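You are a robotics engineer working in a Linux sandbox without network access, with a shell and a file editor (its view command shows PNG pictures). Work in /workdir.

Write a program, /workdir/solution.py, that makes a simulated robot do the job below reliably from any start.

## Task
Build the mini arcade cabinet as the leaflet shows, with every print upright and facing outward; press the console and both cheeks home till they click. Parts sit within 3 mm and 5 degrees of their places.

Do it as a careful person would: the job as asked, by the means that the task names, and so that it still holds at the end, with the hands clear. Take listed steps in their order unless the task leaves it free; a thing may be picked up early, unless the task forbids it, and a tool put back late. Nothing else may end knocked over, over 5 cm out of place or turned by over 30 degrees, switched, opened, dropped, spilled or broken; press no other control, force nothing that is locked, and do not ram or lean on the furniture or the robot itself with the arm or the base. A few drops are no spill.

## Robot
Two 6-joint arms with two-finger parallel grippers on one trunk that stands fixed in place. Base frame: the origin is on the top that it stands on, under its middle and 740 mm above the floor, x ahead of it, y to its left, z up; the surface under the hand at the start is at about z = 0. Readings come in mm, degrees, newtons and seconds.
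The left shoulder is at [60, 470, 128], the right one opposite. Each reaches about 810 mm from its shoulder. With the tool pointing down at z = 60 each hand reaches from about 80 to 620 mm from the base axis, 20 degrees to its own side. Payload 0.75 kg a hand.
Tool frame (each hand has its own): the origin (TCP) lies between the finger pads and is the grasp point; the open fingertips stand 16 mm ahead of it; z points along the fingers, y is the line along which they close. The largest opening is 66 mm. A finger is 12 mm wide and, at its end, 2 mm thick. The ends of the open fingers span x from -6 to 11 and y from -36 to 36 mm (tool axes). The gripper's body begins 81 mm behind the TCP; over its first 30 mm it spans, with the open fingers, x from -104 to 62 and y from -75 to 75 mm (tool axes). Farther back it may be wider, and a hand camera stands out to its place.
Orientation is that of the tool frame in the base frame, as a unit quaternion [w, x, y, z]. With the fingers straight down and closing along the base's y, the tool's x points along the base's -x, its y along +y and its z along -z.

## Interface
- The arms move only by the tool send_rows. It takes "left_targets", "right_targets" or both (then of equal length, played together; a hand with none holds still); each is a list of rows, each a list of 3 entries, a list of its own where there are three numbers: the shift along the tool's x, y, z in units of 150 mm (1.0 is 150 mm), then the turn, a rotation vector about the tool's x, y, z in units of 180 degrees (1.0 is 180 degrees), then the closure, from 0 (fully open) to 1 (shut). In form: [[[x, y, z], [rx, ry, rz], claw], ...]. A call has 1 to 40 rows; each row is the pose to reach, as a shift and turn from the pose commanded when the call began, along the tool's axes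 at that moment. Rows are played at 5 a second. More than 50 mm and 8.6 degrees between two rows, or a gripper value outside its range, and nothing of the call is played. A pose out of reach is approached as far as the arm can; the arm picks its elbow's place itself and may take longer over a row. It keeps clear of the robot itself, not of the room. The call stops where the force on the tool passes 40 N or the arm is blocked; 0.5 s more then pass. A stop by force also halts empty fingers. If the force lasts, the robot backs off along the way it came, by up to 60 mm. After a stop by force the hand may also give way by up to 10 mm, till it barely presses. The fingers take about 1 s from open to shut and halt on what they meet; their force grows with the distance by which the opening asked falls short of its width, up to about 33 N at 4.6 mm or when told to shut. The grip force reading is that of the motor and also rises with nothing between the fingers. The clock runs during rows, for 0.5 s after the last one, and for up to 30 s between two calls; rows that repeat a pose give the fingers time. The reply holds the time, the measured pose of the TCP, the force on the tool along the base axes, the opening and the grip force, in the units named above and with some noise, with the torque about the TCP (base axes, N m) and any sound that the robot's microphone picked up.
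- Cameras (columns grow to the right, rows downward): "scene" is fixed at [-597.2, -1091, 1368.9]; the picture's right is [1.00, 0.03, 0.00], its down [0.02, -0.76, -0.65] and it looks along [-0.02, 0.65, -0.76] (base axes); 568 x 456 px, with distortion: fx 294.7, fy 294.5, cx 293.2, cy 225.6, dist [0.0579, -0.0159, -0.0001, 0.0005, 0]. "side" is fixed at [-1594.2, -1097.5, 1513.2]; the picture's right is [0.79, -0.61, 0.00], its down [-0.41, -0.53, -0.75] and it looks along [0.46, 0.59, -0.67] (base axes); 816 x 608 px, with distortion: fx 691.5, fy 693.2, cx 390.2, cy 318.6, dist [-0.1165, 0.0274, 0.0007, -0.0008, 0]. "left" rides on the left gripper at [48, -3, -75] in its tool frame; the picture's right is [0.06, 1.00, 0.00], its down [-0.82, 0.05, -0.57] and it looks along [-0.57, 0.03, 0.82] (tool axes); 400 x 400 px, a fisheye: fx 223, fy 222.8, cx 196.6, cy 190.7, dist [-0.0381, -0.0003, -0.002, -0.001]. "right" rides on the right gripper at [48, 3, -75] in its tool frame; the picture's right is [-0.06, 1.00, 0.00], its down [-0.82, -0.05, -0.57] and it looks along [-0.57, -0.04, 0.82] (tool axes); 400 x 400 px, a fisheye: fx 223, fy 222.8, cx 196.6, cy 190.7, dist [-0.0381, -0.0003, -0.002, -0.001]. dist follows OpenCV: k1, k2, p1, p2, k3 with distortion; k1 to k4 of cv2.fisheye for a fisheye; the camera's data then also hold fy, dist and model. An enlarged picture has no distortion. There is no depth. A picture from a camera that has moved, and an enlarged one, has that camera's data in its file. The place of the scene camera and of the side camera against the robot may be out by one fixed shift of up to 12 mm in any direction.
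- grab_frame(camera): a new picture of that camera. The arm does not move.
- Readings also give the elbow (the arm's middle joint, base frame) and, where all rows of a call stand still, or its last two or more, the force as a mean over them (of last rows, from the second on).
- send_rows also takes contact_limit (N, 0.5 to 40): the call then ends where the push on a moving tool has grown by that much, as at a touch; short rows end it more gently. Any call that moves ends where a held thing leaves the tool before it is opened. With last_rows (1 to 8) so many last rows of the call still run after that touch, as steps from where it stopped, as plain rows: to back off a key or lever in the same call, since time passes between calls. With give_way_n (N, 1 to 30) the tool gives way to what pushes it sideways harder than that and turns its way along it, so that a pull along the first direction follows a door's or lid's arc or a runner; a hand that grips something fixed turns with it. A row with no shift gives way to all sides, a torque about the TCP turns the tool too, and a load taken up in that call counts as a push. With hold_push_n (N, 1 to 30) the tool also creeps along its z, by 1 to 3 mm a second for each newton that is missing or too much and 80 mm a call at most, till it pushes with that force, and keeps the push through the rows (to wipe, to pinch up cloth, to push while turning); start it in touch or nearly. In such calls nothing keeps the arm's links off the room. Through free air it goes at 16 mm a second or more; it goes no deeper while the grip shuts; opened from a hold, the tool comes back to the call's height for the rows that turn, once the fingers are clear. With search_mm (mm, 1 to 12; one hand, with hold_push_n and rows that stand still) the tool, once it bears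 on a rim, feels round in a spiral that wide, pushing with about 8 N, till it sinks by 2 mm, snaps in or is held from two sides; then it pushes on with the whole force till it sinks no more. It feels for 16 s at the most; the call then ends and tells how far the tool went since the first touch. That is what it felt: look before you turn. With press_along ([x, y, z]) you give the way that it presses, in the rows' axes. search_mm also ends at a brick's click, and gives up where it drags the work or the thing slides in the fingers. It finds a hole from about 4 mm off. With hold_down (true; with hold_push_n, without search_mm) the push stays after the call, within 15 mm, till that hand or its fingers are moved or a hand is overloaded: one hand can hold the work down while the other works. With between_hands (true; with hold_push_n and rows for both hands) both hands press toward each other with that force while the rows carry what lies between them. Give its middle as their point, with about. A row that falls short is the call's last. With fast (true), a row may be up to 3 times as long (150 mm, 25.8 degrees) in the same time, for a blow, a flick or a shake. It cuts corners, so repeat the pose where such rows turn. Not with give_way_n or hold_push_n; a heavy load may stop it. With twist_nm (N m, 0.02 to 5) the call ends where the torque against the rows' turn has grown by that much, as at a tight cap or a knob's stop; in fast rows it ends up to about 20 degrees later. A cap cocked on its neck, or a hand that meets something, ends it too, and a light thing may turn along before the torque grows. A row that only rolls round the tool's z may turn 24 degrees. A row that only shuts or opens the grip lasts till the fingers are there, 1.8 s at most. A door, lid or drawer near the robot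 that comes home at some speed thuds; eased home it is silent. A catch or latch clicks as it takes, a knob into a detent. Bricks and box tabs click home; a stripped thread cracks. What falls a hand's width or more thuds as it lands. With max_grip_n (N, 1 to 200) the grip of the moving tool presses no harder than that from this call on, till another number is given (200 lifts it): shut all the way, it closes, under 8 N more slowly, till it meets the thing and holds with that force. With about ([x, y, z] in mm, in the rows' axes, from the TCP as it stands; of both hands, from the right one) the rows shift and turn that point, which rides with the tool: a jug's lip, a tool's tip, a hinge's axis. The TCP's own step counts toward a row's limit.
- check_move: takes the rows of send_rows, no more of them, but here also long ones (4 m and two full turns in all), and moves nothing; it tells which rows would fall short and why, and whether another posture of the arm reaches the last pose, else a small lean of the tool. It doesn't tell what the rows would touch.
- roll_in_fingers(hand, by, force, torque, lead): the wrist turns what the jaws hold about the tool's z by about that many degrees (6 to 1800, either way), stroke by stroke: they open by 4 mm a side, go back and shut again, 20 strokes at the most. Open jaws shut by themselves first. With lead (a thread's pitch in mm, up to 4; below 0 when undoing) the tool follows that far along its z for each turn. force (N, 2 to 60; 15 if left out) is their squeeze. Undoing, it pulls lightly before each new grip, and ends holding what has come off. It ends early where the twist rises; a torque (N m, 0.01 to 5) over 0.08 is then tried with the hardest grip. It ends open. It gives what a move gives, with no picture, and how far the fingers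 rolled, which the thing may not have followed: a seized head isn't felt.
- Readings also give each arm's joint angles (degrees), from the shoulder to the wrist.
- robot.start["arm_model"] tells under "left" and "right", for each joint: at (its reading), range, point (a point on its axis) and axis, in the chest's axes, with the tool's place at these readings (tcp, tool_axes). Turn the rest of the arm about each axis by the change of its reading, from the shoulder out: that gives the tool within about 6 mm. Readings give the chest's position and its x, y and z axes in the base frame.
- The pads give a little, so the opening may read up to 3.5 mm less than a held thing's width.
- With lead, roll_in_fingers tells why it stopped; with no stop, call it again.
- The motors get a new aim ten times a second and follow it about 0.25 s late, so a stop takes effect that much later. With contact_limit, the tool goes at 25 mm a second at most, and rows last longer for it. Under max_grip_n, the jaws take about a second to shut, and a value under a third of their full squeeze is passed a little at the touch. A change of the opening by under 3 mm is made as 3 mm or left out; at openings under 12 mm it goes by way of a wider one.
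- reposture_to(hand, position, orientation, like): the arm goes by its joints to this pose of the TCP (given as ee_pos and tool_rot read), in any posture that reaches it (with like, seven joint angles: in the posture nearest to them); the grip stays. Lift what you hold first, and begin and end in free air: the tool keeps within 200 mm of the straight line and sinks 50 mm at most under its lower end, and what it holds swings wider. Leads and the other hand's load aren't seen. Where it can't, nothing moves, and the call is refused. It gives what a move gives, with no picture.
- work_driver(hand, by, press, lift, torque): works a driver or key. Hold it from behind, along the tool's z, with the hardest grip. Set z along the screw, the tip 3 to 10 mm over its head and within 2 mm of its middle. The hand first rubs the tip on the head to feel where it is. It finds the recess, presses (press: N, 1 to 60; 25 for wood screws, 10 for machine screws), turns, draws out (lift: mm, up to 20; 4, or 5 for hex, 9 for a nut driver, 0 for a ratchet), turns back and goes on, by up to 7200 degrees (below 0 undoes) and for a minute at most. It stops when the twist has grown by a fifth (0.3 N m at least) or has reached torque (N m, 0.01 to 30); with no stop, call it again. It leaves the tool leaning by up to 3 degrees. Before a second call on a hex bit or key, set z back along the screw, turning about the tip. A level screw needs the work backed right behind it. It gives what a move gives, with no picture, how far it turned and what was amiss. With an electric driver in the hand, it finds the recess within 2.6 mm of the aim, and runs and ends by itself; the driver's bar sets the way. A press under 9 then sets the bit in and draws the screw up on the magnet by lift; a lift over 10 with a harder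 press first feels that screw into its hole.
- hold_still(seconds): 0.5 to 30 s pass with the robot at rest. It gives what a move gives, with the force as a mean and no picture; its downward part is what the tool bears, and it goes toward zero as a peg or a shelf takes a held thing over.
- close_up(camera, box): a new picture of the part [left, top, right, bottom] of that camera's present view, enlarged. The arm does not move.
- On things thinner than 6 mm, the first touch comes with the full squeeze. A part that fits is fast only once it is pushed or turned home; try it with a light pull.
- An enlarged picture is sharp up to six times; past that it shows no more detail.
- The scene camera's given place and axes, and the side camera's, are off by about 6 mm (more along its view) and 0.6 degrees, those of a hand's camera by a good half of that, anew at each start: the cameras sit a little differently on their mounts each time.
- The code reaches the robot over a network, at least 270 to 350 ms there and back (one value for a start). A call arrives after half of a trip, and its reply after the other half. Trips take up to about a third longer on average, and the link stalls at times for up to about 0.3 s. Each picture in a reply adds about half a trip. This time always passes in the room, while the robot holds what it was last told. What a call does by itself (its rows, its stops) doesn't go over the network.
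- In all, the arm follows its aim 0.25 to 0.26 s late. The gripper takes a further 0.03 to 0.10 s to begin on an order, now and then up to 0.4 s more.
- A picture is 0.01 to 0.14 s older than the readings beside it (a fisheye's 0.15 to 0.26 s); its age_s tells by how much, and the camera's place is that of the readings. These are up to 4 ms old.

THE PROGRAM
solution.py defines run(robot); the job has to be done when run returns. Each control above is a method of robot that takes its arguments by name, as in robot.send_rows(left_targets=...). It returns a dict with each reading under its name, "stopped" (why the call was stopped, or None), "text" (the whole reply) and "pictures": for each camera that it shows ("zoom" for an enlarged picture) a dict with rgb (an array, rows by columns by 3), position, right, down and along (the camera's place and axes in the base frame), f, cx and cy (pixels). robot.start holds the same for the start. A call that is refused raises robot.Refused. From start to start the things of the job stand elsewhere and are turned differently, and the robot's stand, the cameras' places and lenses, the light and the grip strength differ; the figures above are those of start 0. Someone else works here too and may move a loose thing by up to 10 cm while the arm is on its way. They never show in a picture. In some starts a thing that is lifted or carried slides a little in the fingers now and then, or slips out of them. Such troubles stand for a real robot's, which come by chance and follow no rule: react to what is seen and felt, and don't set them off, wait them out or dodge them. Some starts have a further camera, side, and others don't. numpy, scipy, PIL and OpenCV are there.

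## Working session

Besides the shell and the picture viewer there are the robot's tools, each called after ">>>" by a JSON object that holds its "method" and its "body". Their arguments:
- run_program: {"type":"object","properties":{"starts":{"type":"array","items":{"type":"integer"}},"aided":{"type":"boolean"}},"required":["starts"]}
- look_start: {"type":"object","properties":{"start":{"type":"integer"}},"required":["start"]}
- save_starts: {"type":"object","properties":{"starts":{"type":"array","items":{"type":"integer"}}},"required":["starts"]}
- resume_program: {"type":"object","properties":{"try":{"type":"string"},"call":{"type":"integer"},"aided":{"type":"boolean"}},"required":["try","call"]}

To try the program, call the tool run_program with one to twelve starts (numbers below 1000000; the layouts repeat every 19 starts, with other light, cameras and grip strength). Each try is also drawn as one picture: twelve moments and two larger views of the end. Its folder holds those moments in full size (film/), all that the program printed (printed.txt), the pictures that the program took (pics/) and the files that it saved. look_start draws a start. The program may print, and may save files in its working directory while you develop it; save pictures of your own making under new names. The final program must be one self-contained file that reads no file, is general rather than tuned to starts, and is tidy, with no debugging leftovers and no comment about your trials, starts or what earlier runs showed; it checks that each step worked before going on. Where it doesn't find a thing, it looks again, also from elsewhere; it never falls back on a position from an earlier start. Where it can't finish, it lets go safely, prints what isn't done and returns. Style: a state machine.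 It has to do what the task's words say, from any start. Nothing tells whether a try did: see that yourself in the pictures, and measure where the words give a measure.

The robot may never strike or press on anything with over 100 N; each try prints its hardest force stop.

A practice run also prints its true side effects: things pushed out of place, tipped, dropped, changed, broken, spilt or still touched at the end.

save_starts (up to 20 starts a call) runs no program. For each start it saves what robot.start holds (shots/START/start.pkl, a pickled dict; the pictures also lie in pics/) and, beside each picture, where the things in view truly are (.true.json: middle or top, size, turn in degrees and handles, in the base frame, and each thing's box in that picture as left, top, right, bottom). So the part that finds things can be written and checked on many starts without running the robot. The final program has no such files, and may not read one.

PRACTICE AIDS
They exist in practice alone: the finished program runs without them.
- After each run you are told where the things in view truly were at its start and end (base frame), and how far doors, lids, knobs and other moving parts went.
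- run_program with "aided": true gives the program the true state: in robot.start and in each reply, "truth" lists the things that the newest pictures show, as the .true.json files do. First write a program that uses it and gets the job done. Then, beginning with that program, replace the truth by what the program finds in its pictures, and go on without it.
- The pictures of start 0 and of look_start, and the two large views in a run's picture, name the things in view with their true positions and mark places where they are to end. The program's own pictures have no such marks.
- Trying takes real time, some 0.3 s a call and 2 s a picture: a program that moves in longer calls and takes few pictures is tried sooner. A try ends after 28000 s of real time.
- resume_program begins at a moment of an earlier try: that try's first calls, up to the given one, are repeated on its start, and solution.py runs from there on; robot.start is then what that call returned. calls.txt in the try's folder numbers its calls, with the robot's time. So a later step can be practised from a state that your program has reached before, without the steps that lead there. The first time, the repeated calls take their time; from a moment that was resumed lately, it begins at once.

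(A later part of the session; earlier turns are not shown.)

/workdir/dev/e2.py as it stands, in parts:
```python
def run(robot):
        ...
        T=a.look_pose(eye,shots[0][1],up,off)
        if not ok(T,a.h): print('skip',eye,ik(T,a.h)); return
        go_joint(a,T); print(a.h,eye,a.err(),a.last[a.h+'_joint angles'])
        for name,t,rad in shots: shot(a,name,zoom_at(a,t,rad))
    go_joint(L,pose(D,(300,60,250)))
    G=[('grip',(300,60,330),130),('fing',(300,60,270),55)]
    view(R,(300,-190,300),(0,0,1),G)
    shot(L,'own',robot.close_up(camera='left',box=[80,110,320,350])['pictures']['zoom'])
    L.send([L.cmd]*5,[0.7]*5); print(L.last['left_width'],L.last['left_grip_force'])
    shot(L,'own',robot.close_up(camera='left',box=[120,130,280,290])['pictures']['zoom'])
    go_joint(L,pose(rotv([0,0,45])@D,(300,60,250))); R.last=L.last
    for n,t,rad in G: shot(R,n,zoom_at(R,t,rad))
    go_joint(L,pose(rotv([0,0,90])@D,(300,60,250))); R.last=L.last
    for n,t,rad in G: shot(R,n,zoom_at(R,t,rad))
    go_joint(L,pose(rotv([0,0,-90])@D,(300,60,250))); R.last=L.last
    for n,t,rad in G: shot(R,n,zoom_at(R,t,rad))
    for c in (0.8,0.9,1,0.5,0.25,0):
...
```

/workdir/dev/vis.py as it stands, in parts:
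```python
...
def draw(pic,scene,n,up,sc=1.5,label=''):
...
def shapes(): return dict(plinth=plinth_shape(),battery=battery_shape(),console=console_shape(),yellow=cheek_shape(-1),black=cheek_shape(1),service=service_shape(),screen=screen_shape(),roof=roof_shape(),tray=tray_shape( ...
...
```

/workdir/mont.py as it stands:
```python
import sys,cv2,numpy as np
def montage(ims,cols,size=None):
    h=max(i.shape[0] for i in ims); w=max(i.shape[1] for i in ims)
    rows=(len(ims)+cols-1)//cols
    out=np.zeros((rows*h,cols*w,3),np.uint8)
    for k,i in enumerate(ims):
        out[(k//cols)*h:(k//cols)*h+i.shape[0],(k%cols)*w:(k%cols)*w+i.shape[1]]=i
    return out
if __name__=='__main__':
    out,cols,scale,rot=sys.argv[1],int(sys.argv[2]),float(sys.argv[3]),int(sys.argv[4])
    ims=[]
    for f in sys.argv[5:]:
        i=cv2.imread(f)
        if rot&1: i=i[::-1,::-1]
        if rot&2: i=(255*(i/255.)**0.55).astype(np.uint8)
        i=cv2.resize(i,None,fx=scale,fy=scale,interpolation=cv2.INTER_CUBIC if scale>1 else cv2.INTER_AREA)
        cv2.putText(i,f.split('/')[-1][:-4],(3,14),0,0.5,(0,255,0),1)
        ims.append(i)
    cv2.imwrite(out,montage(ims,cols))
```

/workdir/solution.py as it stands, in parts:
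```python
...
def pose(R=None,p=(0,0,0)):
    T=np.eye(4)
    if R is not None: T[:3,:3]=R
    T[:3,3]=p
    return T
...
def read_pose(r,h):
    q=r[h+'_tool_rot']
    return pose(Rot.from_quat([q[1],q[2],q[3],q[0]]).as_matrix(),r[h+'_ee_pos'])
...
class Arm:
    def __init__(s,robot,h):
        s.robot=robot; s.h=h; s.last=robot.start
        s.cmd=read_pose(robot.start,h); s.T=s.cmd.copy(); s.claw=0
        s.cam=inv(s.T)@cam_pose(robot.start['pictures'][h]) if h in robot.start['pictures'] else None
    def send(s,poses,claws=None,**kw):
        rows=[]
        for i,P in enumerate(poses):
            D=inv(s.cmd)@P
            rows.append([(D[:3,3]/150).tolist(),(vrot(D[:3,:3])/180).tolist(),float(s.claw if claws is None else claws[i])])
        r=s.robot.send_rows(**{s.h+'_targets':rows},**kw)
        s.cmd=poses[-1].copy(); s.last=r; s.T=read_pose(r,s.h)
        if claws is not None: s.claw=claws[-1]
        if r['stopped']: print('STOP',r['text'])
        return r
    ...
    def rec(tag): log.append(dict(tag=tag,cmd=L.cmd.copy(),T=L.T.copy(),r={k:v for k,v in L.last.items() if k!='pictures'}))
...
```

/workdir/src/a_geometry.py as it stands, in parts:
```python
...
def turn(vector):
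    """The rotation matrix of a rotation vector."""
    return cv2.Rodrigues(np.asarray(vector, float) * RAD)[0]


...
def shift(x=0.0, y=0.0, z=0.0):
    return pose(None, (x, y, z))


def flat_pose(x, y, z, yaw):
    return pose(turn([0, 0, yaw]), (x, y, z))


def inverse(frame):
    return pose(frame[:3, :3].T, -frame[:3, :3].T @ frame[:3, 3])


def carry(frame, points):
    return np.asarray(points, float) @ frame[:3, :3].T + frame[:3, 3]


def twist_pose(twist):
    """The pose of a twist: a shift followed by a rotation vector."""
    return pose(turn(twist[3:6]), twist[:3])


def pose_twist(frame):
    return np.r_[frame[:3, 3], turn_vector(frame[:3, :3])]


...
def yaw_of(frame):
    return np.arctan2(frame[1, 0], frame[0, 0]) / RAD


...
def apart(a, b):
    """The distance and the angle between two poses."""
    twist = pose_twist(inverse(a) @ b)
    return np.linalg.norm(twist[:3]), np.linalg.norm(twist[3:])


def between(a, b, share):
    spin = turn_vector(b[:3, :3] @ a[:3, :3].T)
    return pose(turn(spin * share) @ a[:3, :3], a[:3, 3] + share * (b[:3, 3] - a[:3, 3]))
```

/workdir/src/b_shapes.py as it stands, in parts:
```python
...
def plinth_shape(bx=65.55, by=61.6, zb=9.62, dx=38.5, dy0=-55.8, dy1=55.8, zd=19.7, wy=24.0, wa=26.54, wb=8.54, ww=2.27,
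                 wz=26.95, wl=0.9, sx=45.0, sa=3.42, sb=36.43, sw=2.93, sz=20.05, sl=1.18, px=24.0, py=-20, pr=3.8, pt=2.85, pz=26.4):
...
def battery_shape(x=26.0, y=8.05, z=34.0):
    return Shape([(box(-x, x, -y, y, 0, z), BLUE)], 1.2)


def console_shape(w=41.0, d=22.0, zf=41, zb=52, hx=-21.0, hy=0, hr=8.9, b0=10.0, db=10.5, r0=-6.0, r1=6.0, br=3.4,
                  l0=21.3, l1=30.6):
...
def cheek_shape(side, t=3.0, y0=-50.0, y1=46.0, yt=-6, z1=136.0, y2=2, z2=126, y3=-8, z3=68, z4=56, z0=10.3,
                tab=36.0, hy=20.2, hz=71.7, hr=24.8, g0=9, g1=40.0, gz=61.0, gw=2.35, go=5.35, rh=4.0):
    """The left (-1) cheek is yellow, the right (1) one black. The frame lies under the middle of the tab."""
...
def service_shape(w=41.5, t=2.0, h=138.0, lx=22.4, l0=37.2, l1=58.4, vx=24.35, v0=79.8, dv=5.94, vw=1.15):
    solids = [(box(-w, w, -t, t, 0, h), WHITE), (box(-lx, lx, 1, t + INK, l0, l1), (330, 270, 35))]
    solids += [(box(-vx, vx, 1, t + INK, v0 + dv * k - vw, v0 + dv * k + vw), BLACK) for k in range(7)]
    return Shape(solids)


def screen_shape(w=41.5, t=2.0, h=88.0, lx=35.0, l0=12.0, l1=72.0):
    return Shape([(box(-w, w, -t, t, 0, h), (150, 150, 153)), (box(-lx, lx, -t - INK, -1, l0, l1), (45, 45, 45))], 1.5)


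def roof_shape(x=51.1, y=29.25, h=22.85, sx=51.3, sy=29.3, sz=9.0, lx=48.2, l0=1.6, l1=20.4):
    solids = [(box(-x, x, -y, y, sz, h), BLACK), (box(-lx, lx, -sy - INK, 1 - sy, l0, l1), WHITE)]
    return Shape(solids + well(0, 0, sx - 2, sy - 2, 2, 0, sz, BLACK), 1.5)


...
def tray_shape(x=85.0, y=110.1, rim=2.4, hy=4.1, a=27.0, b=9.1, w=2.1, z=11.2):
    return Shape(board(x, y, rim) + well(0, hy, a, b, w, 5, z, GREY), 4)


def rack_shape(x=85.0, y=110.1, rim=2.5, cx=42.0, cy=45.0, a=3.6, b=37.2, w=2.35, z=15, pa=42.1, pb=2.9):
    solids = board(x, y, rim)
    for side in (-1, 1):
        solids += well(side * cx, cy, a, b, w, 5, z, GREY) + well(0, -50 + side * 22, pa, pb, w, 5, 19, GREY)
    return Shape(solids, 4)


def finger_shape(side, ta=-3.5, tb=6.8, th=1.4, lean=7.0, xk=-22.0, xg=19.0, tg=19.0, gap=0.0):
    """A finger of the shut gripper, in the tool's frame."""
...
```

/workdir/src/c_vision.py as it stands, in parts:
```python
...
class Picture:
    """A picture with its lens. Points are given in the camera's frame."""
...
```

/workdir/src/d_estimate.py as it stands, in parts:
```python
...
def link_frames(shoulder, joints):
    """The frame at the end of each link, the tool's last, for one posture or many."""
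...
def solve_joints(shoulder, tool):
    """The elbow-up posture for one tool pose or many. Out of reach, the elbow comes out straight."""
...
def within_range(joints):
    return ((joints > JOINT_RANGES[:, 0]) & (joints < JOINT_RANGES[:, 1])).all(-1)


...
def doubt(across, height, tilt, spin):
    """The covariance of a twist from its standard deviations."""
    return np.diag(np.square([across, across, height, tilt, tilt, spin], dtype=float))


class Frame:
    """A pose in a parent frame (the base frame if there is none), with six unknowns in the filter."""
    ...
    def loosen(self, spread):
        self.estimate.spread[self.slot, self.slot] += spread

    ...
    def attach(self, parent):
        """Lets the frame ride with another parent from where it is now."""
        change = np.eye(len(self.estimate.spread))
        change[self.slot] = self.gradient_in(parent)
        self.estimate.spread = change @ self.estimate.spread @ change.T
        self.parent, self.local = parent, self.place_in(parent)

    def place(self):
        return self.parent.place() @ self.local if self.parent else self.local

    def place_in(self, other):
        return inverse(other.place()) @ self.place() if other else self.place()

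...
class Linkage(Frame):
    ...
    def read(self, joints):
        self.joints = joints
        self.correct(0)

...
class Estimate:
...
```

View /workdir/v/a.png

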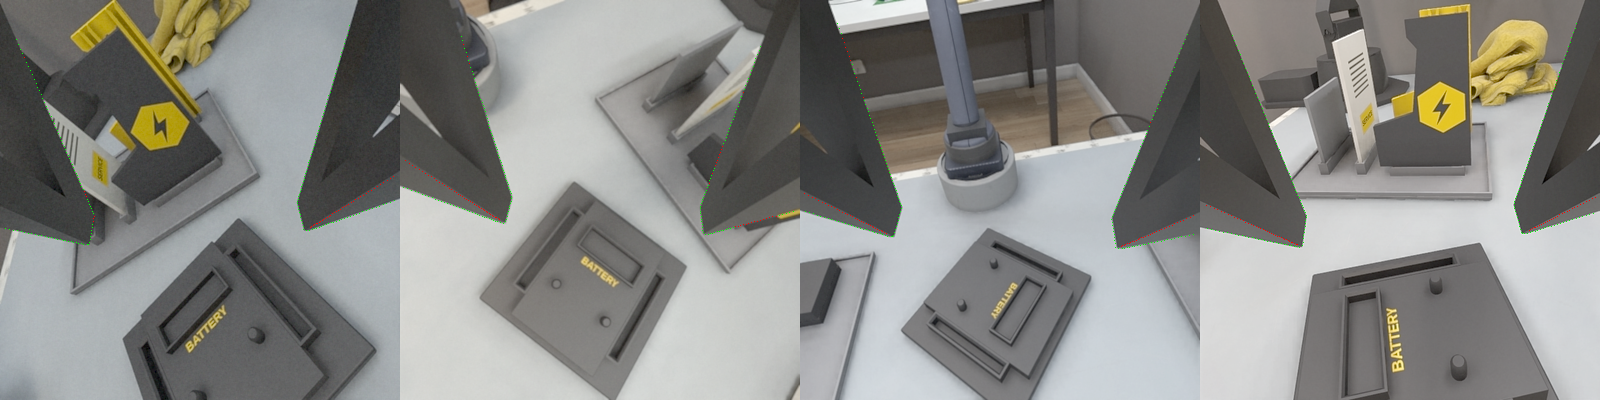

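```bash
cd /workdir && cat > dev/job0.py <<'E'
def grip(point, yaw, lean=0.0):
    return pose(turn([0, 0, yaw]) @ turn([0, 180 + lean, 0]), point) @ inverse(FINGERTIPS)

Plan = namedtuple("Plan", "shape seat entry clicks hand hold yaw width leans lift")
def plans():
    return dict(
        plinth=Plan(plinth_shape(), (0, 0, 0), 0, False, None, (0, 24, 21), 0, 21.6, (0,), 6),
        battery=Plan(battery_shape(), (0, 24, 19.7), 7.3, False, "right", (0, 0, 14), 0, 16, (0,), 25),
        console=Plan(console_shape(), (0, -20, 19.7), 10.3, True, "right", (0, 0, 22), 0, 44, (0,), 25),
        yellow=Plan(cheek_shape(-1), (-45, 0, 9.7), 10.3, True, "left", (2, 9, 120), 90, 10, (0,), 30),
        black=Plan(cheek_shape(1), (45, 0, 9.7), 10.3, True, "left", (-2, 9, 120), 90, 10, (0,), 30),
        service=Plan(service_shape(), (0, 40, 19.7), 140, False, "left", (0, 0, 108), 0, 4, (0, 6, -6, 12, -12, 18, -18), 35),
        screen=Plan(screen_shape(), (0, 9, 70.7), 89, False, "left", (0, 0, 62), 0, 4, (0, 6, -6, 12, -12), 35),
        roof=Plan(roof_shape(), (0, 20, 150.7), 9, False, "right", (0, 0, 3), 0, 58.6, (0, 8, -8), 25))

class Job:
    def __init__(s, robot):
        s.b = b = Bench(robot); s.plans = plans()
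        S = {k: p.shape for k, p in s.plans.items()} | dict(tray=tray_shape(), rack=rack_shape())
        s.p = {k: Frame(b.estimate, None, v, doubt(3, .3, .1, 2) if k == "plinth" else doubt(3, 1.5, 1, 2), S[k]) for k, v in true_world(robot.start["truth"], S).items()}
        for k, f in s.p.items(): f.name = k
        b.things = list(s.p.values())

    def middle(s, f): return carry(f.place(), f.shape.middle)

    def inspect(s, arm, names, toward, distance, radius):
        fs = [s.p[n] for n in names]; m = np.mean([s.middle(f) for f in fs], 0)
        s.b.travel(arm, s.b.viewpoint(arm, [m + UP * fs[0].shape.half[2]], toward, distance))
        s.b.look(arm, fs, m, radius)

    def survey(s):
        b = s.b
        for arm in b.arms: arm.fix_command()
        b.park(b.left)
        for arm in (b.right, b.left):
            y = np.sign(arm.shoulder[1])
            s.b.travel(arm, s.b.viewpoint(arm, [s.middle(s.p["plinth"]) + 15 * UP], [0, .3 * y, 1], 220))
            b.look(arm, arm.fingers, carry(arm.tool.place(), (0, 0, 2)), 50)
            b.look(arm, [s.p["plinth"]], s.middle(s.p["plinth"]), 90)
            s.inspect(arm, ["plinth"], [1, .5 * y, 1], 180, 85)
            s.inspect(arm, ["plinth"], [-.7, .7 * y, 1], 180, 85)
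            if arm is b.left:
                s.inspect(arm, ["yellow", "black", "service", "screen"], [1, -.7, 1], 200, 130)
                s.inspect(arm, ["screen", "service", "yellow", "black"], [-1, -.3, .8], 170, 110)
                b.look(arm, [s.p["screen"]], s.middle(s.p["screen"]), 60)
            b.park(arm)

    def choose(s, name, goal):
        b, plan, part = s.b, s.plans[name], s.p[name]; options = []
        for arm in b.arms:
            if plan.hand not in (None, arm.name): continue
            for yaw in (plan.yaw, plan.yaw + 180):
                for lean in plan.leans:
                    g = grip(plan.hold, yaw, lean)
                    q = arm.joints_for(np.array([part.place() @ g, shift(z=60) @ part.place() @ g, goal @ g, shift(z=plan.entry + 22) @ goal @ g]))
                    if not within_range(q).all(): continue
                    room = b.clearance(arm, q, [part, s.p["plinth"], s.p["tray"], s.p["rack"]], min(plan.width + 12, 66), beside=[]).min()
                    options.append((min(room, 12) - 0.3 * abs(lean) - .02 * abs(q[:, 5]).max() + .5 * min(q[:, 2].min(), 35), room, arm, g, yaw, lean, q))
        best = max(options, key=lambda o: o[0]); LOG("choose", name, best[2].name, best[:2], best[4:6], best[6][0], best[6][3])
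        return best[2:4]

    def pick(s, arm, name, g):
        b, plan, part = s.b, s.plans[name], s.p[name]
        above = part.shape.high[2] - plan.hold[2]
        if arm.opening < 66: arm.set_jaws(66)
        b.travel(arm, arm.joints_for(shift(z=above + 45) @ part.place() @ g))
        b.look(arm, [part], s.middle(part), np.linalg.norm(part.shape.half) * 1.1)
        arm.opening = min(plan.width + 22, 66)
        arm.slide(shift(z=above + 8) @ part.place() @ g)
        arm.settle(FINGERTIPS, shift(z=above + 8) @ part.place() @ g @ FINGERTIPS, 1, 4)
        b.look(arm, [part], carry(part.place(), plan.hold), 60)
        arm.slide(shift(z=4) @ part.place() @ g, 6)
        arm.settle(FINGERTIPS, part.place() @ g @ FINGERTIPS, 1, 1.2)
        arm.set_jaws(0)
        part.attach(arm.tool); part.loosen(doubt(1, 1, 1.5, 1.5)); arm.load = part
        LOG("gripped", name, arm.width, b.reply[arm.name + "_grip_force"], pose_twist(g @ part.local))
        arm.slide(shift(z=plan.lift) @ arm.tool.place(), 5)
        b.look(arm, [part], s.middle(part), np.linalg.norm(part.shape.half) * 1.1)
        LOG("lifted", name, arm.width, pose_twist(g @ part.local))

    def drop(s, arm, name, parent):
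        b, plan, part = s.b, s.plans[name], s.p[name]
        part.attach(parent); part.loosen(doubt(1, 1, 1, 1)); arm.load = None
        arm.set_jaws(plan.width + 12)
        arm.slide(shift(z=part.shape.high[2] - plan.hold[2] + 30) @ arm.tool.place(), 8)
        arm.set_jaws(66)

    def move_plinth(s):
        b, part = s.b, s.p["plinth"]
        y = np.clip(10, s.p["tray"].place()[1, 3] + 190, s.p["rack"].place()[1, 3] - 195)
        goal = flat_pose(195, y, 0, -76)
        arm, g = s.choose("plinth", goal)
        s.pick(arm, "plinth", g)
        arm.move(arm.joints_for(shift(z=14) @ goal @ g), stride=12)
        b.look(arm, [part], s.middle(part), 100)
        LOG("carried", pose_twist(g @ part.local))
        arm.settle(part.local, shift(z=-1) @ goal, 3, 1.5, 2, 4)
        s.drop(arm, "plinth", None)
        p = part.place(); part.put(None, flat_pose(*p[:2, 3], 0, yaw_of(p)), doubt(3, .3, .1, 2))
        b.look(arm, [part], s.middle(part), 100)
        b.park(arm)

    def goal(s, name, height):
        plan = s.plans[name]; hosts = ["yellow", "black"] if name in ("service", "screen", "roof") else ["plinth"]
        gs = [s.p[h].place() @ shift(*np.subtract(plan.seat, s.plans[h].seat)) @ shift(z=min(height, plan.entry)) for h in hosts]
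        return shift(z=max(0, height - plan.entry)) @ between(gs[0], gs[-1], .5)

    def fit(s, name):
        b, plan, part, plinth = s.b, s.plans[name], s.p[name], s.p["plinth"]
        arm, g = s.choose(name, s.goal(name, 0)); eye = b.other(arm)
        high = name in ("service", "screen", "roof")
        hosts = [s.p["yellow"], s.p["black"]] if high else [plinth]
        s.pick(arm, name, g)
        hover = arm.joints_for(s.goal(name, plan.entry + 18) @ inverse(part.local))
        seated = arm.joints_for(s.goal(name, 0) @ inverse(part.local))
        if b.clearance(arm, np.array([hover]), b.things).min() < 20: b.park(eye)
        b.travel(arm, hover)
        foot = part.shape.corners[part.shape.corners[:, 2] < .1]
        points = carry(s.goal(name, plan.entry + 3), foot); R = plinth.place()[:3, :3]
        b.travel(eye, b.viewpoint(eye, points, [R @ [a, c, .7] for a in (-.8, .8) for c in (-1, 1)], 140, [hover, seated],
                                  [(f.shape, f.place()) for f in b.things + [arm.tool] + arm.fingers]))
        m = points.mean(0); off = lambda: pose_twist(inverse(s.goal(name, plan.entry)) @ part.place())
        b.look(eye, hosts + [part], m + UP * part.shape.half[2] * .6, 75 + part.shape.half[2] * .5); LOG("off", off(), pose_twist(g @ part.local))
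        b.look(arm, [part] + hosts, m, 90); LOG("off", off(), pose_twist(g @ part.local))
        for attempt in range(4):
            arm.settle(part.local, s.goal(name, plan.entry + 8), .6, 3, .8)
            b.look(eye, hosts + [part], m + UP * 10, 70); LOG("off", off())
            arm.settle(part.local, s.goal(name, plan.entry + 4), .35, 2, .8)
            stuck = 0
            while off()[2] > -4.5 and stuck < 8:
                h = off()[2]
                arm.move(arm.step_toward(part.local, s.goal(name, plan.entry + h - 2)), stride=2)
                stuck = max(0, stuck + 2 - (h - off()[2])); LOG("  lower", off(), arm.force, stuck)
            part.loosen(doubt(.3, .3, .5, .3))
            b.look(eye, hosts + [part], m + UP * 10, 70); LOG("off", off(), pose_twist(g @ part.local))
            if off()[2] < -3: break
        else: raise Trouble("not in")
        while off()[2] + plan.entry > 12:
            arm.slide(s.goal(name, max(plan.entry + off()[2] - 25, 5)) @ inverse(part.local), 5); LOG("  slide", off(), arm.force)
        before = arm.command
        for k in range(12 if plan.clicks else 4):
            stopped = arm.send([shift(z=-1.5) @ arm.command, shift(z=-3) @ arm.command]); LOG("  press", k, off() + [0, 0, plan.entry, 0, 0, 0], arm.force)
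            if stopped or "click" in b.reply["text"]: break
        arm.drive([arm.joints])
        part.loosen(doubt(.3, 1, .5, .3))
        b.look(eye, hosts + [part], m + UP * 10, 70); LOG("seated", off() + [0, 0, plan.entry, 0, 0, 0], pose_twist(g @ part.local))
        arm.sag *= 0
        s.drop(arm, name, plinth)
        b.look(eye, hosts + [part], m + UP * (0 if high else 30), 85)
        b.look(arm, [part] + hosts, s.middle(part), 90)
        LOG("placed", name, pose_twist(inverse(shift(*plan.seat)) @ part.local))

def main(robot):
    j = Job(robot); DEV["job"] = j
    j.survey(); j.move_plinth()
    for n in list(j.plans)[1:]: j.fit(n)
    for a in j.b.arms: j.b.park(a)
E
cat > dev/post.py <<'E'

import pickle, time, traceback, os
np.set_printoptions(suppress=True, precision=1, linewidth=200, floatmode="fixed")
DEV = dict(rec=[], calls=0)
def LOG(*a): print(*[f"{x:.1f}" if isinstance(x, float) else np.array(x) if isinstance(x, tuple) else x for x in a])
FULL={'cabinet plinth':'plinth','battery pack':'battery','control console':'console','yellow side cheek':'yellow','black side cheek':'black','service panel':'service','screen panel':'screen','marquee roof':'roof','cabinet parts tray':'tray','panel rack':'rack'}
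def true_world(truth,S):
    return {FULL[t['name']]:flat_pose(*t['centre'][:2],t['foot_top_z'][0],t['yaw'])@shift(*-S[FULL[t['name']]].middle[:2]) for t in truth if t['name'] in FULL}
_measure = Estimate.measure
def measure(self, camera, picture, frames):
    out = _measure(self, camera, picture, frames)
    nm = lambda f: getattr(f, "name", None) or ("hand" if len(f.shape.solids) == 4 else "finger%d" % np.sign(f.shape.middle[1]))
    rest = [f for f in self.frames if f.shape and f not in frames]
    LOG("  pic", len(DEV["rec"]), " ".join(f"{nm(f)}:{(x.share or 0):.2f}({apart(f.place_in(camera), x.pose)[0]:.1f},{apart(f.place_in(camera), x.pose)[1]:.1f})" for f, x in out.items()))
    DEV["rec"].append(dict(jpg=cv2.imencode(".png", picture.rgb.astype(np.uint8))[1], lens={k: v for k, v in vars(picture).items() if k not in ("rgb", "smooth")}, up=camera.place()[2, :3], n=len(frames), cam=camera.place(),
        prior=[f.place_in(camera) for f in frames], scene=[(nm(f), out[f].pose) for f in frames] + [(nm(f), f.place_in(camera)) for f in rest], shares=[out[f].share or 0 for f in frames]))
    return out
Estimate.measure = measure
_call = Bench.call
def call(self, control, **kw):
    r = _call(self, control, **kw)
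    extra = [l for l in r["text"].split("\n") if not l.startswith(("time", "left_", "right_", "chest", "left joints", "right joints", "stops so far"))]
    if extra: LOG("   !!", r["time"], extra)
    return r
Bench.call = call
def run(robot):
    try: main(robot)
    except Exception: print(traceback.format_exc()[-900:])
    finally:
        pickle.dump(DEV["rec"], open("rec.pkl", "wb")); print("cpu", time.process_time())
E
cat > dev/rec.py <<'E'
exec(open('/workdir/dev/vis.py').read())
import glob
def load(run): return pickle.load(open(glob.glob(f'/workdir/runs/{run}/rec.pkl')[0],'rb'))
def picture(e):
    p=Picture.__new__(Picture); vars(p).update(e['lens']); p.rgb=cv2.imdecode(e['jpg'],1).astype(np.float32); p.smooth=cv2.GaussianBlur(p.rgb,(0,0),.6); return p
SH=shapes()|{'hand':hand_shape(),'finger-1':finger_shape(-1),'finger1':finger_shape(1)}
if __name__=='__main__':
    R=load(sys.argv[1]); cols=int(sys.argv[2]); sc=float(sys.argv[3]); idx=[]
    for a in sys.argv[4:]: idx+=list(range(int(a.split(':')[0]),min(len(R),int(a.split(':')[1])))) if ':' in a else [int(a)]
    cv2.imwrite('/workdir/v/a.png',montage([draw(picture(R[k]),[(SH[n],f) for n,f in R[k]['scene']],R[k]['n']*(sc>0),R[k]['up'],abs(sc),f"{k} "+' '.join(f'{s:.2f}' for s in R[k]['shares'])) for k in idx],cols))
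E
cat src/*.py dev/job0.py dev/post.py > solution.py; python -c "import ast;ast.parse(open('solution.py').read())"
cat > dev/mock.py <<'E'
"""Kinematic stand-in for planning tests: perfect sightings, no physics."""
import sys,pickle,json,glob,time,io,contextlib
src=open('/workdir/solution.py').read(); exec(compile(src,'solution.py','exec'))
class Mock:
    class Refused(Exception): pass
    def __init__(s,n):
        s.start=pickle.load(open(f'/workdir/shots/{n}/start.pkl','rb')); s.start['truth']=[t for f in glob.glob(f'/workdir/shots/{n}/pics/*.true.json') for t in json.load(open(f))['things']]
        s.T={h:pose(Rotation.from_quat(np.roll(s.start[h+'_tool_rot'],-1)).as_matrix(),s.start[h+'_ee_pos']) for h in('left','right')}; s.w=dict(left=66,right=66); s.t=0; s.pics=0
    def reply(s):
        r=dict(s.start,stopped=None,text='',time=s.t)
        for h,T in s.T.items(): r[h+'_ee_pos']=T[:3,3].tolist(); r[h+'_tool_rot']=np.roll(Rotation.from_matrix(T[:3,:3]).as_quat(),1).tolist(); r[h+'_width']=s.w[h]
        r['text']='time'; return r
    def send_rows(s,**k):
        for h in s.T:
            rows=k.get(h+'_targets')
            if rows:
                last=T0=s.T[h]; assert len(rows)<=40
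                for a,b,c in rows:
                    T=T0@twist_pose(np.r_[np.array(a)*150,np.array(b)*180]); d=apart(last,T); assert d[0]<50 and d[1]<8.6,d; last=T
                s.T[h]=T; s.w[h]=max(66*(1-c),4); s.t+=.2*len(rows)+.9
        return s.reply()
    def reposture_to(s,**k): return s.reply()
    def hold_still(s,**k): return s.reply()
    def close_up(s,camera,box): s.pics+=1; return dict(pictures=dict(zoom=s.start['pictures'][camera]))
    def grab_frame(s,camera): s.pics+=1; return s.start
Estimate.measure=lambda self,camera,picture,frames:{f:Sighting(f.place_in(camera),np.zeros(6),np.eye(6)*.05,.9) for f in frames}
if __name__=='__main__':
  for n in map(int,sys.argv[1:]):
    m=Mock(n); t=time.time(); out=io.StringIO()
    with contextlib.redirect_stdout(out):
        try: main(m); res='ok'
        except Exception: res=traceback.format_exc()[-500:]
    open(f'/tmp/mock{n}.txt','w').write(out.getvalue()); print(n,res,round(m.t),m.pics,round(time.time()-t))
E
export OMP_NUM_THREADS=1 OPENBLAS_NUM_THREADS=1; python dev/mock.py 5; grep -v "settle\|lower\|press\|slide\|^off" /tmp/mock5.txt | head -90
```

```text
5  for c in (-1, 1)], 140, [hover, seated],
    ~~~~~~~~^^^^^^^^^^^^^^^^^^^^^^^^^^^^^^^^^^^^^^^^^^^^^^^^^^^^^^^^^^^^^^^^^^^^^^^^^^^^^^^^^^^^^^^^^^^^^^^^^^^^^^^^^^
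                              [(f.shape, f.place()) for f in b.things + [arm.tool] + arm.fingers]))
                              ^^^^^^^^^^^^^^^^^^^^^^^^^^^^^^^^^^^^^^^^^^^^^^^^^^^^^^^^^^^^^^^^^^^^^
  File "solution.py", line 897, in travel
    raise Trouble(f"no clear way for the {arm.name} arm")
Trouble: no clear way for the left arm
 204 29 5
  travel left 0 [16.0 88.5] [-29.1   2.1  81.0  -0.0  96.9   0.9]
  view right 270 72 1.0 27 0 5.1
  travel right 0 [51.9 79.2] [56.9 28.5 70.3 17.5 71.2 47.9]
  view right 330 45 1.0 27 180 12.9
  travel right 0 [81.7 40.1] [ 43.9  36.6  79.8  47.4  75.0 146.1]
  view right 225 45 1.0 27 330 12.5
  travel right 0 [34.5 49.2] [ 74.5  11.8 111.3 -36.9  20.9 113.7]
  travel right 0 [56.5 88.5] [29.1  2.1 81.0  0.0 96.9 -0.9]
  view left 90 72 1.0 27 240 6.3
  travel left 0 [91.0 97.5] [-63.3  32.4  60.8  -8.7  78.9   1.9]
  view left 30 45 1.0 27 240 12.2
  travel left 0 [98.2 45.5] [-50.1  49.8  48.6 -36.4  93.3  76.8]
  view left 135 45 1.0 27 300 16.5
  travel left 0 [44.4 46.8] [-85.1  19.3  97.7  41.4  42.7 -34.3]
  view left 330 45 1.0 8 300 27.1
  travel left 1 [45.8 48.9] [ -46.1   21.9   67.9  -19.2  106.0 -170.6]
  view left 225 45 1.0 27 240 29.4
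  travel left 0 [49.4 41.6] [ -90.3   13.4   89.4   29.5  101.7 -160.5]
  travel left 0 [41.4 88.5] [-29.1   2.1  81.0  -0.0  96.9   0.9]
choose plinth left [27.8 21.0] [0 0] [-68.7  40.8  73.4   0.0  65.8 -86.7] [-71.0  42.1  66.6  -0.0  71.3   5.0]
  travel left 1 [88.9 45.0] [-68.7  37.1  68.6   0.0  74.3 -86.7]
gripped plinth 4 0.1 [  1.0   6.2 -12.0   1.6   0.1   0.2]
lifted plinth 4 [  1.0   6.2 -12.0   1.6   0.1   0.2]
carried [  1.0   6.2 -12.0   1.6   0.1   0.2]
  travel left 0 [42.1 88.5] [-29.1   2.1  81.0  -0.0  96.9   0.9]
choose battery right [24.8  8.0] [180   0] [ 56.0   5.9 125.2   0.0  48.8 -34.0] [ 72.0  44.6  58.3   0.0  77.1 -31.9]
  travel right 0 [89.1 18.9] [ 56.0  -2.0 118.6   0.0  63.5 -34.0]
gripped battery 4 0.1 [-0.4 -0.6  0.0 -0.0 -0.0  0.2]
lifted battery 4 [-0.4 -0.6  0.0 -0.0 -0.0  0.2]
  travel right 1 [25.2 15.0] [ 71.9  44.8  58.7   0.0  76.5 -31.8]
  view left 45 33 1.6 27 240 58.8
  travel left 7 [87.3 18.6] [-39.9  38.3  72.0 -49.3  84.7  82.5]
seated [ -1.3  -0.8 -10.6  -0.3  -0.5   0.2] [-0.4 -0.6  0.0 -0.0 -0.0  0.2]
placed battery [ -1.3  -0.8 -10.6  -0.3  -0.5   0.2]
choose console right [19.1  2.5] [180   0] [ 45.2  12.1 115.8   0.0  52.1 -44.8] [ 76.4  39.5  64.8   0.0  75.7 -27.5]
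  travel right 0 [14.8 46.7] [ 45.2   3.7 106.7   0.0  69.6 -44.8]
gripped console 4 0.1 [ 0.6  0.6 -0.0 -0.0 -0.0 -0.2]
lifted console 4 [ 0.6  0.6 -0.0 -0.0 -0.0 -0.2]
  travel right 2 [25.6 14.1] [ 76.5  39.8  65.1   0.0  75.1 -27.6]
  view left 150 33 1.6 27 150 63.6
```

```bash
cd /workdir && python - <<'E'
s=open('src/e_arms.py').read()
a=s.index("    def travel("); b=s.index("    def park(")
s=s[:a]+'''    def find_way(self, arm, goal, margin=22.0):
        """Postures that lead to a goal clear of everything known: two random trees, grown till they meet."""
        ends = np.array([arm.joints, goal])
        at_ends = np.minimum(self.clearance(arm, ends), 12) - 2
        tips = link_frames(arm.shoulder, ends)[-1][:, :3, 3]

        def steps(a, b):
            return int(np.max(abs(b - a) / [2, 2, 3, 5, 5, 9])) + 2

        def clear(a, b):
            way = np.linspace(a, b, steps(a, b))
            distances = cdist(link_frames(arm.shoulder, way)[-1][:, :3, 3], tips)
            return (self.clearance(arm, way) >= np.minimum(margin, (at_ends + 0.15 * distances).min(1))).all()

        def shortened(way):
            if len(way) < 3:
                return way
            farthest = next((k for k in range(len(way) - 1, 1, -1) if clear(way[0], way[k])), 1)
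            return way[:1] + shortened(way[farthest:])

        if clear(*ends):
            return [goal]
        trees = [[[end]] for end in ends]
        for attempt in range(800):
            side = attempt % 2
            branch = trees[side][self.rng.integers(len(trees[side]))]
            size = min(30 + 3 * attempt, self.rng.uniform(30, 150))
            tool = link_frames(arm.shoulder, branch[-1])[-1]
            via = solve_joints(arm.shoulder, shift(*size * (0.5 * self.rng.normal(size=3) + 0.7 * UP)) @ tool)
            via += self.rng.uniform(0, 1, 6) ** 5 * (ends[1 - side] - via)
            if within_range(via) and via[1] > min(-5, *ends[:, 1]) and clear(branch[-1], via):
                trees[side].append(branch + [via])
                nearest = min(trees[1 - side], key=lambda other: steps(via, other[-1]))
                if clear(via, nearest[-1]):
                    way = branch + [via] + nearest[::-1]
                    LOG("  way", arm.name, attempt, at_ends, goal)
                    return shortened(way[::-1] if side else way)[1:]
        raise Trouble(f"no clear way for the {arm.name} arm")

    def travel(self, arm, goal):
        arm.move(*self.find_way(arm, goal), stride=22 if arm.load else 32, rest=1)

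'''+s[b:]
open('src/e_arms.py','w').write(s)
s=open('dev/mock.py').read()
s=s.replace("s.t=0; s.pics=0","s.t=0; s.pics=0; s.q={h:solve_joints(SHO[h],T) for h,T in s.T.items()}")
s=s.replace("for h,T in s.T.items(): r[h+'_ee_pos']","for h in s.T: T=link_frames(SHO[h],s.q[h])[-1]; r[h+'_ee_pos']")
s=s.replace("d; last=T\n","d; last=T\n                    c_=solve_joints(SHO[h],T); s.q[h]=np.clip(s.q[h],c_-Arm.PLAY,c_+Arm.PLAY)\n")
s=s.replace("class Mock:","SHO=dict(left=np.array([60,470,128.]),right=np.array([60,-470,128.]))\nclass Mock:")
open('dev/mock.py','w').write(s)
E
sed -i 's/for c in (-1, 1)\], 140,/for c in (-1, 1)], 185,/' dev/job0.py; cat src/*.py dev/job0.py dev/post.py > solution.py; export OMP_NUM_THREADS=1 OPENBLAS_NUM_THREADS=1; python dev/mock.py 5 15; grep  "view\|choose\|way" /tmp/mock5.txt | tail -n +9
```

```text
5 Traceback (most recent call last):
  File "/workdir/dev/mock.py", line 33, in <module>
    try: main(m); res='ok'
         ~~~~^^^
  File "solution.py", line 1121, in main
    for n in list(j.plans)[1:]: j.fit(n)
                                ~~~~~^^^
  File "solution.py", line 1102, in fit
    else: raise Trouble("not in")
          ^^^^^^^^^^^^^^^^^^^^^^^
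Trouble: not in
 121 29 3
15 Traceback (most recent call last):
  File "/workdir/dev/mock.py", line 33, in <module>
    try: main(m); res='ok'
         ~~~~^^^
  File "solution.py", line 1121, in main
    for n in list(j.plans)[1:]: j.fit(n)
                                ~~~~~^^^
  File "solution.py", line 1102, in fit
    else: raise Trouble("not in")
          ^^^^^^^^^^^^^^^^^^^^^^^
Trouble: not in
 115 29 3
  view left 225 45 1.0 27 240 29.4
choose plinth left [27.8 21.0] [0 0] [-68.7  40.8  73.4   0.0  65.8 -86.7] [-71.0  42.1  66.6  -0.0  71.3   5.0]
  way left 0 [10.0 10.0] [-68.7  37.1  68.6   0.0  74.3 -86.7]
choose battery right [24.8  8.0] [180   0] [ 56.0   5.9 125.2   0.0  48.8 -34.0] [ 72.0  45.0  57.6   0.0  77.4 -32.0]
  way right 4 [10.0 10.0] [ 72.0  45.2  58.0   0.0  76.8 -32.0]
  view left 60 33 1.2 27 210 24.7
  way left 4 [10.0 10.0] [-35.8  31.5  86.5 -55.7  75.9  53.0]
```

```bash
cd /workdir && wc -l src/*.py && tail -32 /tmp/mock5.txt
```

```text
   96 src/a_geometry.py
  204 src/b_shapes.py
  204 src/c_vision.py
  182 src/d_estimate.py
  279 src/e_arms.py
  965 total
  lower [-0.0 -0.0  4.0 -0.0  0.0 -0.0] [ 0.7  0.1 -0.4] 8.0
off [-0.0 -0.0  4.0 -0.0  0.0 -0.0] [ 0.0  0.0  0.0  0.0 -0.0  0.0]
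   settle [ 0.0 -0.0  4.0] [ 0.0 -0.0  0.0] [ 0.0  0.0  0.0 -0.0  0.0  0.0]
   settle [0.0 0.1 0.1] [ 0.0 -0.0  0.0] [ 0.0  0.0 -0.0 -0.0  0.0  0.0]
off [ 0.1 -0.1  7.9 -0.0 -0.0 -0.0]
   settle [ 0.0  0.1 -3.9] [ 0.0 -0.0  0.0] [ 0.0  0.0 -0.0 -0.0  0.0  0.0]
   settle [ 0.0 -0.0  0.0] [ 0.0 -0.0  0.0] [ 0.0  0.0 -0.0 -0.0  0.0  0.0]
  lower [-0.0 -0.0  4.0 -0.0 -0.0 -0.0] [ 0.7  0.1 -0.4] 2.0
  lower [-0.0 -0.0  4.0 -0.0 -0.0 -0.0] [ 0.7  0.1 -0.4] 4.0
  lower [-0.0 -0.0  4.0 -0.0 -0.0 -0.0] [ 0.7  0.1 -0.4] 6.0
  lower [-0.0 -0.0  4.0 -0.0 -0.0 -0.0] [ 0.7  0.1 -0.4] 8.0
off [-0.0 -0.0  4.0 -0.0 -0.0 -0.0] [ 0.0  0.0  0.0  0.0 -0.0  0.0]
   settle [ 0.0 -0.0  4.0] [ 0.0 -0.0  0.0] [ 0.0  0.0  0.0 -0.0  0.0  0.0]
   settle [0.0 0.1 0.1] [ 0.0 -0.0  0.0] [ 0.0  0.0 -0.0 -0.0  0.0  0.0]
off [ 0.1 -0.1  7.9 -0.0 -0.0 -0.0]
   settle [ 0.0  0.1 -3.9] [ 0.0 -0.0  0.0] [ 0.0  0.0 -0.0 -0.0  0.0  0.0]
   settle [ 0.0 -0.0 -0.0] [ 0.0 -0.0  0.0] [ 0.0  0.0 -0.0 -0.0  0.0  0.0]
  lower [-0.0 -0.0  4.0 -0.0 -0.0 -0.0] [ 0.7  0.1 -0.4] 2.0
  lower [-0.0 -0.0  4.0 -0.0 -0.0 -0.0] [ 0.7  0.1 -0.4] 4.0
  lower [-0.0 -0.0  4.0 -0.0 -0.0 -0.0] [ 0.7  0.1 -0.4] 6.0
  lower [-0.0 -0.0  4.0 -0.0 -0.0 -0.0] [ 0.7  0.1 -0.4] 8.0
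off [-0.0 -0.0  4.0 -0.0 -0.0 -0.0] [ 0.0  0.0  0.0  0.0 -0.0  0.0]
   settle [ 0.0 -0.0  4.0] [ 0.0 -0.0  0.0] [ 0.0  0.0  0.0 -0.0  0.0  0.0]
   settle [0.0 0.1 0.1] [ 0.0 -0.0  0.0] [ 0.0  0.0 -0.0 -0.0  0.0  0.0]
off [ 0.1 -0.1  7.9 -0.0 -0.0 -0.0]
   settle [ 0.0  0.1 -3.9] [ 0.0 -0.0  0.0] [ 0.0  0.0 -0.0 -0.0  0.0  0.0]
   settle [ 0.0 -0.0 -0.0] [ 0.0 -0.0  0.0] [ 0.0  0.0 -0.0 -0.0  0.0  0.0]
  lower [-0.0 -0.0  4.0 -0.0 -0.0 -0.0] [ 0.7  0.1 -0.4] 2.0
  lower [-0.0 -0.0  4.0 -0.0 -0.0 -0.0] [ 0.7  0.1 -0.4] 4.0
  lower [-0.0 -0.0  4.0 -0.0 -0.0 -0.0] [ 0.7  0.1 -0.4] 6.0
  lower [-0.0 -0.0  4.0 -0.0 -0.0 -0.0] [ 0.7  0.1 -0.4] 8.0
off [-0.0 -0.0  4.0 -0.0 -0.0 -0.0] [ 0.0  0.0  0.0  0.0 -0.0  0.0]
```

```bash
cd /workdir && python - <<'E'
s=open('src/e_arms.py').read()
a=s.index("        change *= abs(change) > self.NEAR_ENOUGH"); b=s.index("    def settle(")
s=s[:a]+'''        posture = self.joints + change * (abs(change) > self.NEAR_ENOUGH)
        trials = posture + self.linkage.offsets + np.eye(4, 6, -1) / 10
        places = (self.linkage.parent.place() @ link_frames((0, 0, 0), trials)[-1] @ point)[:, :3, 3]
        slopes = (places[1:] - places[0]).T * 10
        posture[:3] += np.linalg.solve(slopes, goal[:3, 3] - places[0])
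        rising = np.linalg.solve(slopes, UP)
        if abs(self.joints[1] - posture[1]) < abs(rising[1]):
            posture[:3] += rising * (self.joints[1] - posture[1]) / rising[1]
        return posture

'''+s[b:]
s=s.replace("[0.015, 0.15, 0.04, 0.35","[0.015, 0.04, 0.04, 0.35")
open('src/e_arms.py','w').write(s)
E
cat src/*.py dev/job0.py dev/post.py > solution.py; export OMP_NUM_THREADS=1 OPENBLAS_NUM_THREADS=1; python dev/mock.py 5 15; grep  "view\|choose\|way" /tmp/mock5.txt | tail -n +9
```

```text
5 ok 468 86 8
15 ok 459 86 7
  view left 225 45 1.0 27 240 29.4
choose plinth left [27.8 21.0] [0 0] [-68.7  40.8  73.4   0.0  65.8 -86.7] [-71.0  42.1  66.6  -0.0  71.3   5.0]
  way left 0 [10.0 10.0] [-68.7  37.1  68.6   0.0  74.3 -86.7]
choose battery right [24.8  8.0] [180   0] [ 56.0   5.9 125.2   0.0  48.8 -34.0] [ 72.0  45.0  57.6   0.0  77.4 -32.0]
  way right 4 [10.0 10.0] [ 72.0  45.2  58.0   0.0  76.8 -32.0]
  view left 60 33 1.2 27 210 24.7
  way left 4 [10.0 10.0] [-35.8  31.5  86.5 -55.7  75.9  53.0]
choose console right [19.4  2.7] [180   0] [ 45.2  12.1 115.8   0.0  52.1 -44.8] [ 76.4  39.9  64.1   0.0  75.9 -27.6]
  way right 2 [10.0 10.0] [ 76.4  40.1  64.6   0.0  75.3 -27.6]
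  view left 150 12 1.2 27 210 44.1
  way left 201 [10.0 10.0] [-120.1   28.0  122.1   88.1   72.7  153.0]
choose yellow left [27.8 42.4] [90  0] [-49.3   3.3 104.6   0.0  72.0 -49.3] [-72.0  27.8  66.2   0.0  86.0 -86.0]
  way left 60 [10.0 10.0] [-49.3   0.7  92.8   0.0  86.5 -49.3]
  way left 51 [10.0 -5.8] [-72.0  27.9  66.9  -0.0  85.3 -86.0]
  view right 225 45 1.0 27 30 59.8
  way right 3 [10.0 10.0] [  90.6   17.6  115.7  -83.4   27.0 -129.0]
choose black left [25.8 56.8] [90  0] [-57.5  15.0  91.0   0.0  74.0 -57.5] [-72.6  49.3  31.0   0.0  99.7 -86.6]
  way right 0 [10.0 10.0] [29.1  2.1 81.0  0.0 96.9 -0.9]
  way left 8 [10.0 -4.2] [-72.6  49.1  32.2  -0.0  98.7 -86.6]
  view right 330 33 1.0 27 180 19.5
choose service left [25.3 13.2] [  0 -12] [-63.9  -4.8 115.9  -6.2  58.2  28.9] [-68.5  31.3  42.8  -1.6  93.8   7.3]
  way left 16 [10.0 10.0] [-68.5  30.9  44.2  -1.5  92.9   7.2]
  view right 315 33 1.0 27 120 23.9
choose screen left [23.5  6.3] [0 0] [-76.0   4.2 115.9  -0.0  59.9  14.0] [-72.8  40.1  36.9   0.0 102.9   3.2]
  way left 1 [10.0 10.0] [-72.8  39.8  38.2   0.0 101.9   3.2]
  view right 315 22 1.0 27 120 24.7
choose roof right [24.9  8.0] [180   0] [ 70.9   2.2 132.2   0.0  45.6 -19.1] [ 72.3  42.5  44.3  -0.1  93.3 -31.7]
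  way right 0 [10.0 10.0] [ 72.3  42.4  45.2  -0.1  92.5 -31.7]
  view left 60 12 1.0 27 210 29.5
```

```bash
cd /workdir && python - <<'E'
s=open('dev/job0.py').read()
s=s.replace("""        s.pick(arm, name, g)
        hover""","""        b.park(eye)
        s.pick(arm, name, g)
        hover""")
s=s.replace("""        if b.clearance(arm, np.array([hover]), b.things).min() < 20: b.park(eye)
        b.travel(arm, hover)
""","""        b.travel(arm, arm.joints_for(s.goal(name, plan.entry + (22 if high else 45)) @ inverse(part.local)))
        arm.slide(s.goal(name, plan.entry + 18) @ inverse(part.local))
""")
open('dev/job0.py','w').write(s)
s=open('src/e_arms.py').read()
s=s.replace("(abs(joints[:, 3]) < 110))","(abs(joints[:, 3]) < 100) & (abs(joints[:, 0]) < 100))")
open('src/e_arms.py','w').write(s)
E
cat src/*.py dev/job0.py dev/post.py > solution.py; export OMP_NUM_THREADS=1 OPENBLAS_NUM_THREADS=1; python dev/mock.py 5 15 16; grep  "view" /tmp/mock5.txt | tail -n +9
```

```text
5 ok 469 86 7
15 ok 472 86 7
16        ~~~~^^^
  File "solution.py", line 1125, in main
    for n in list(j.plans)[1:]: j.fit(n)
                                ~~~~~^^^
  File "solution.py", line 1078, in fit
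    arm, g = s.choose(name, s.goal(name, 0)); eye = b.other(arm)
             ~~~~~~~~^^^^^^^^^^^^^^^^^^^^^^^
  File "solution.py", line 1027, in choose
    best = max(options, key=lambda o: o[0]); LOG("choose", name, best[2].name, best[:2], best[4:6], best[6][0], best[6][3])
ValueError: max() iterable argument is empty
 235 46 4
  view left 60 33 1.2 27 210 24.7
  view left 60 45 1.6 27 210 64.9
  view right 225 45 1.0 27 30 59.8
  view right 330 33 1.0 27 180 19.5
  view right 225 33 1.0 27 120 23.4
  view right 240 33 1.0 27 120 24.7
  view left 60 12 1.0 27 210 29.5
```

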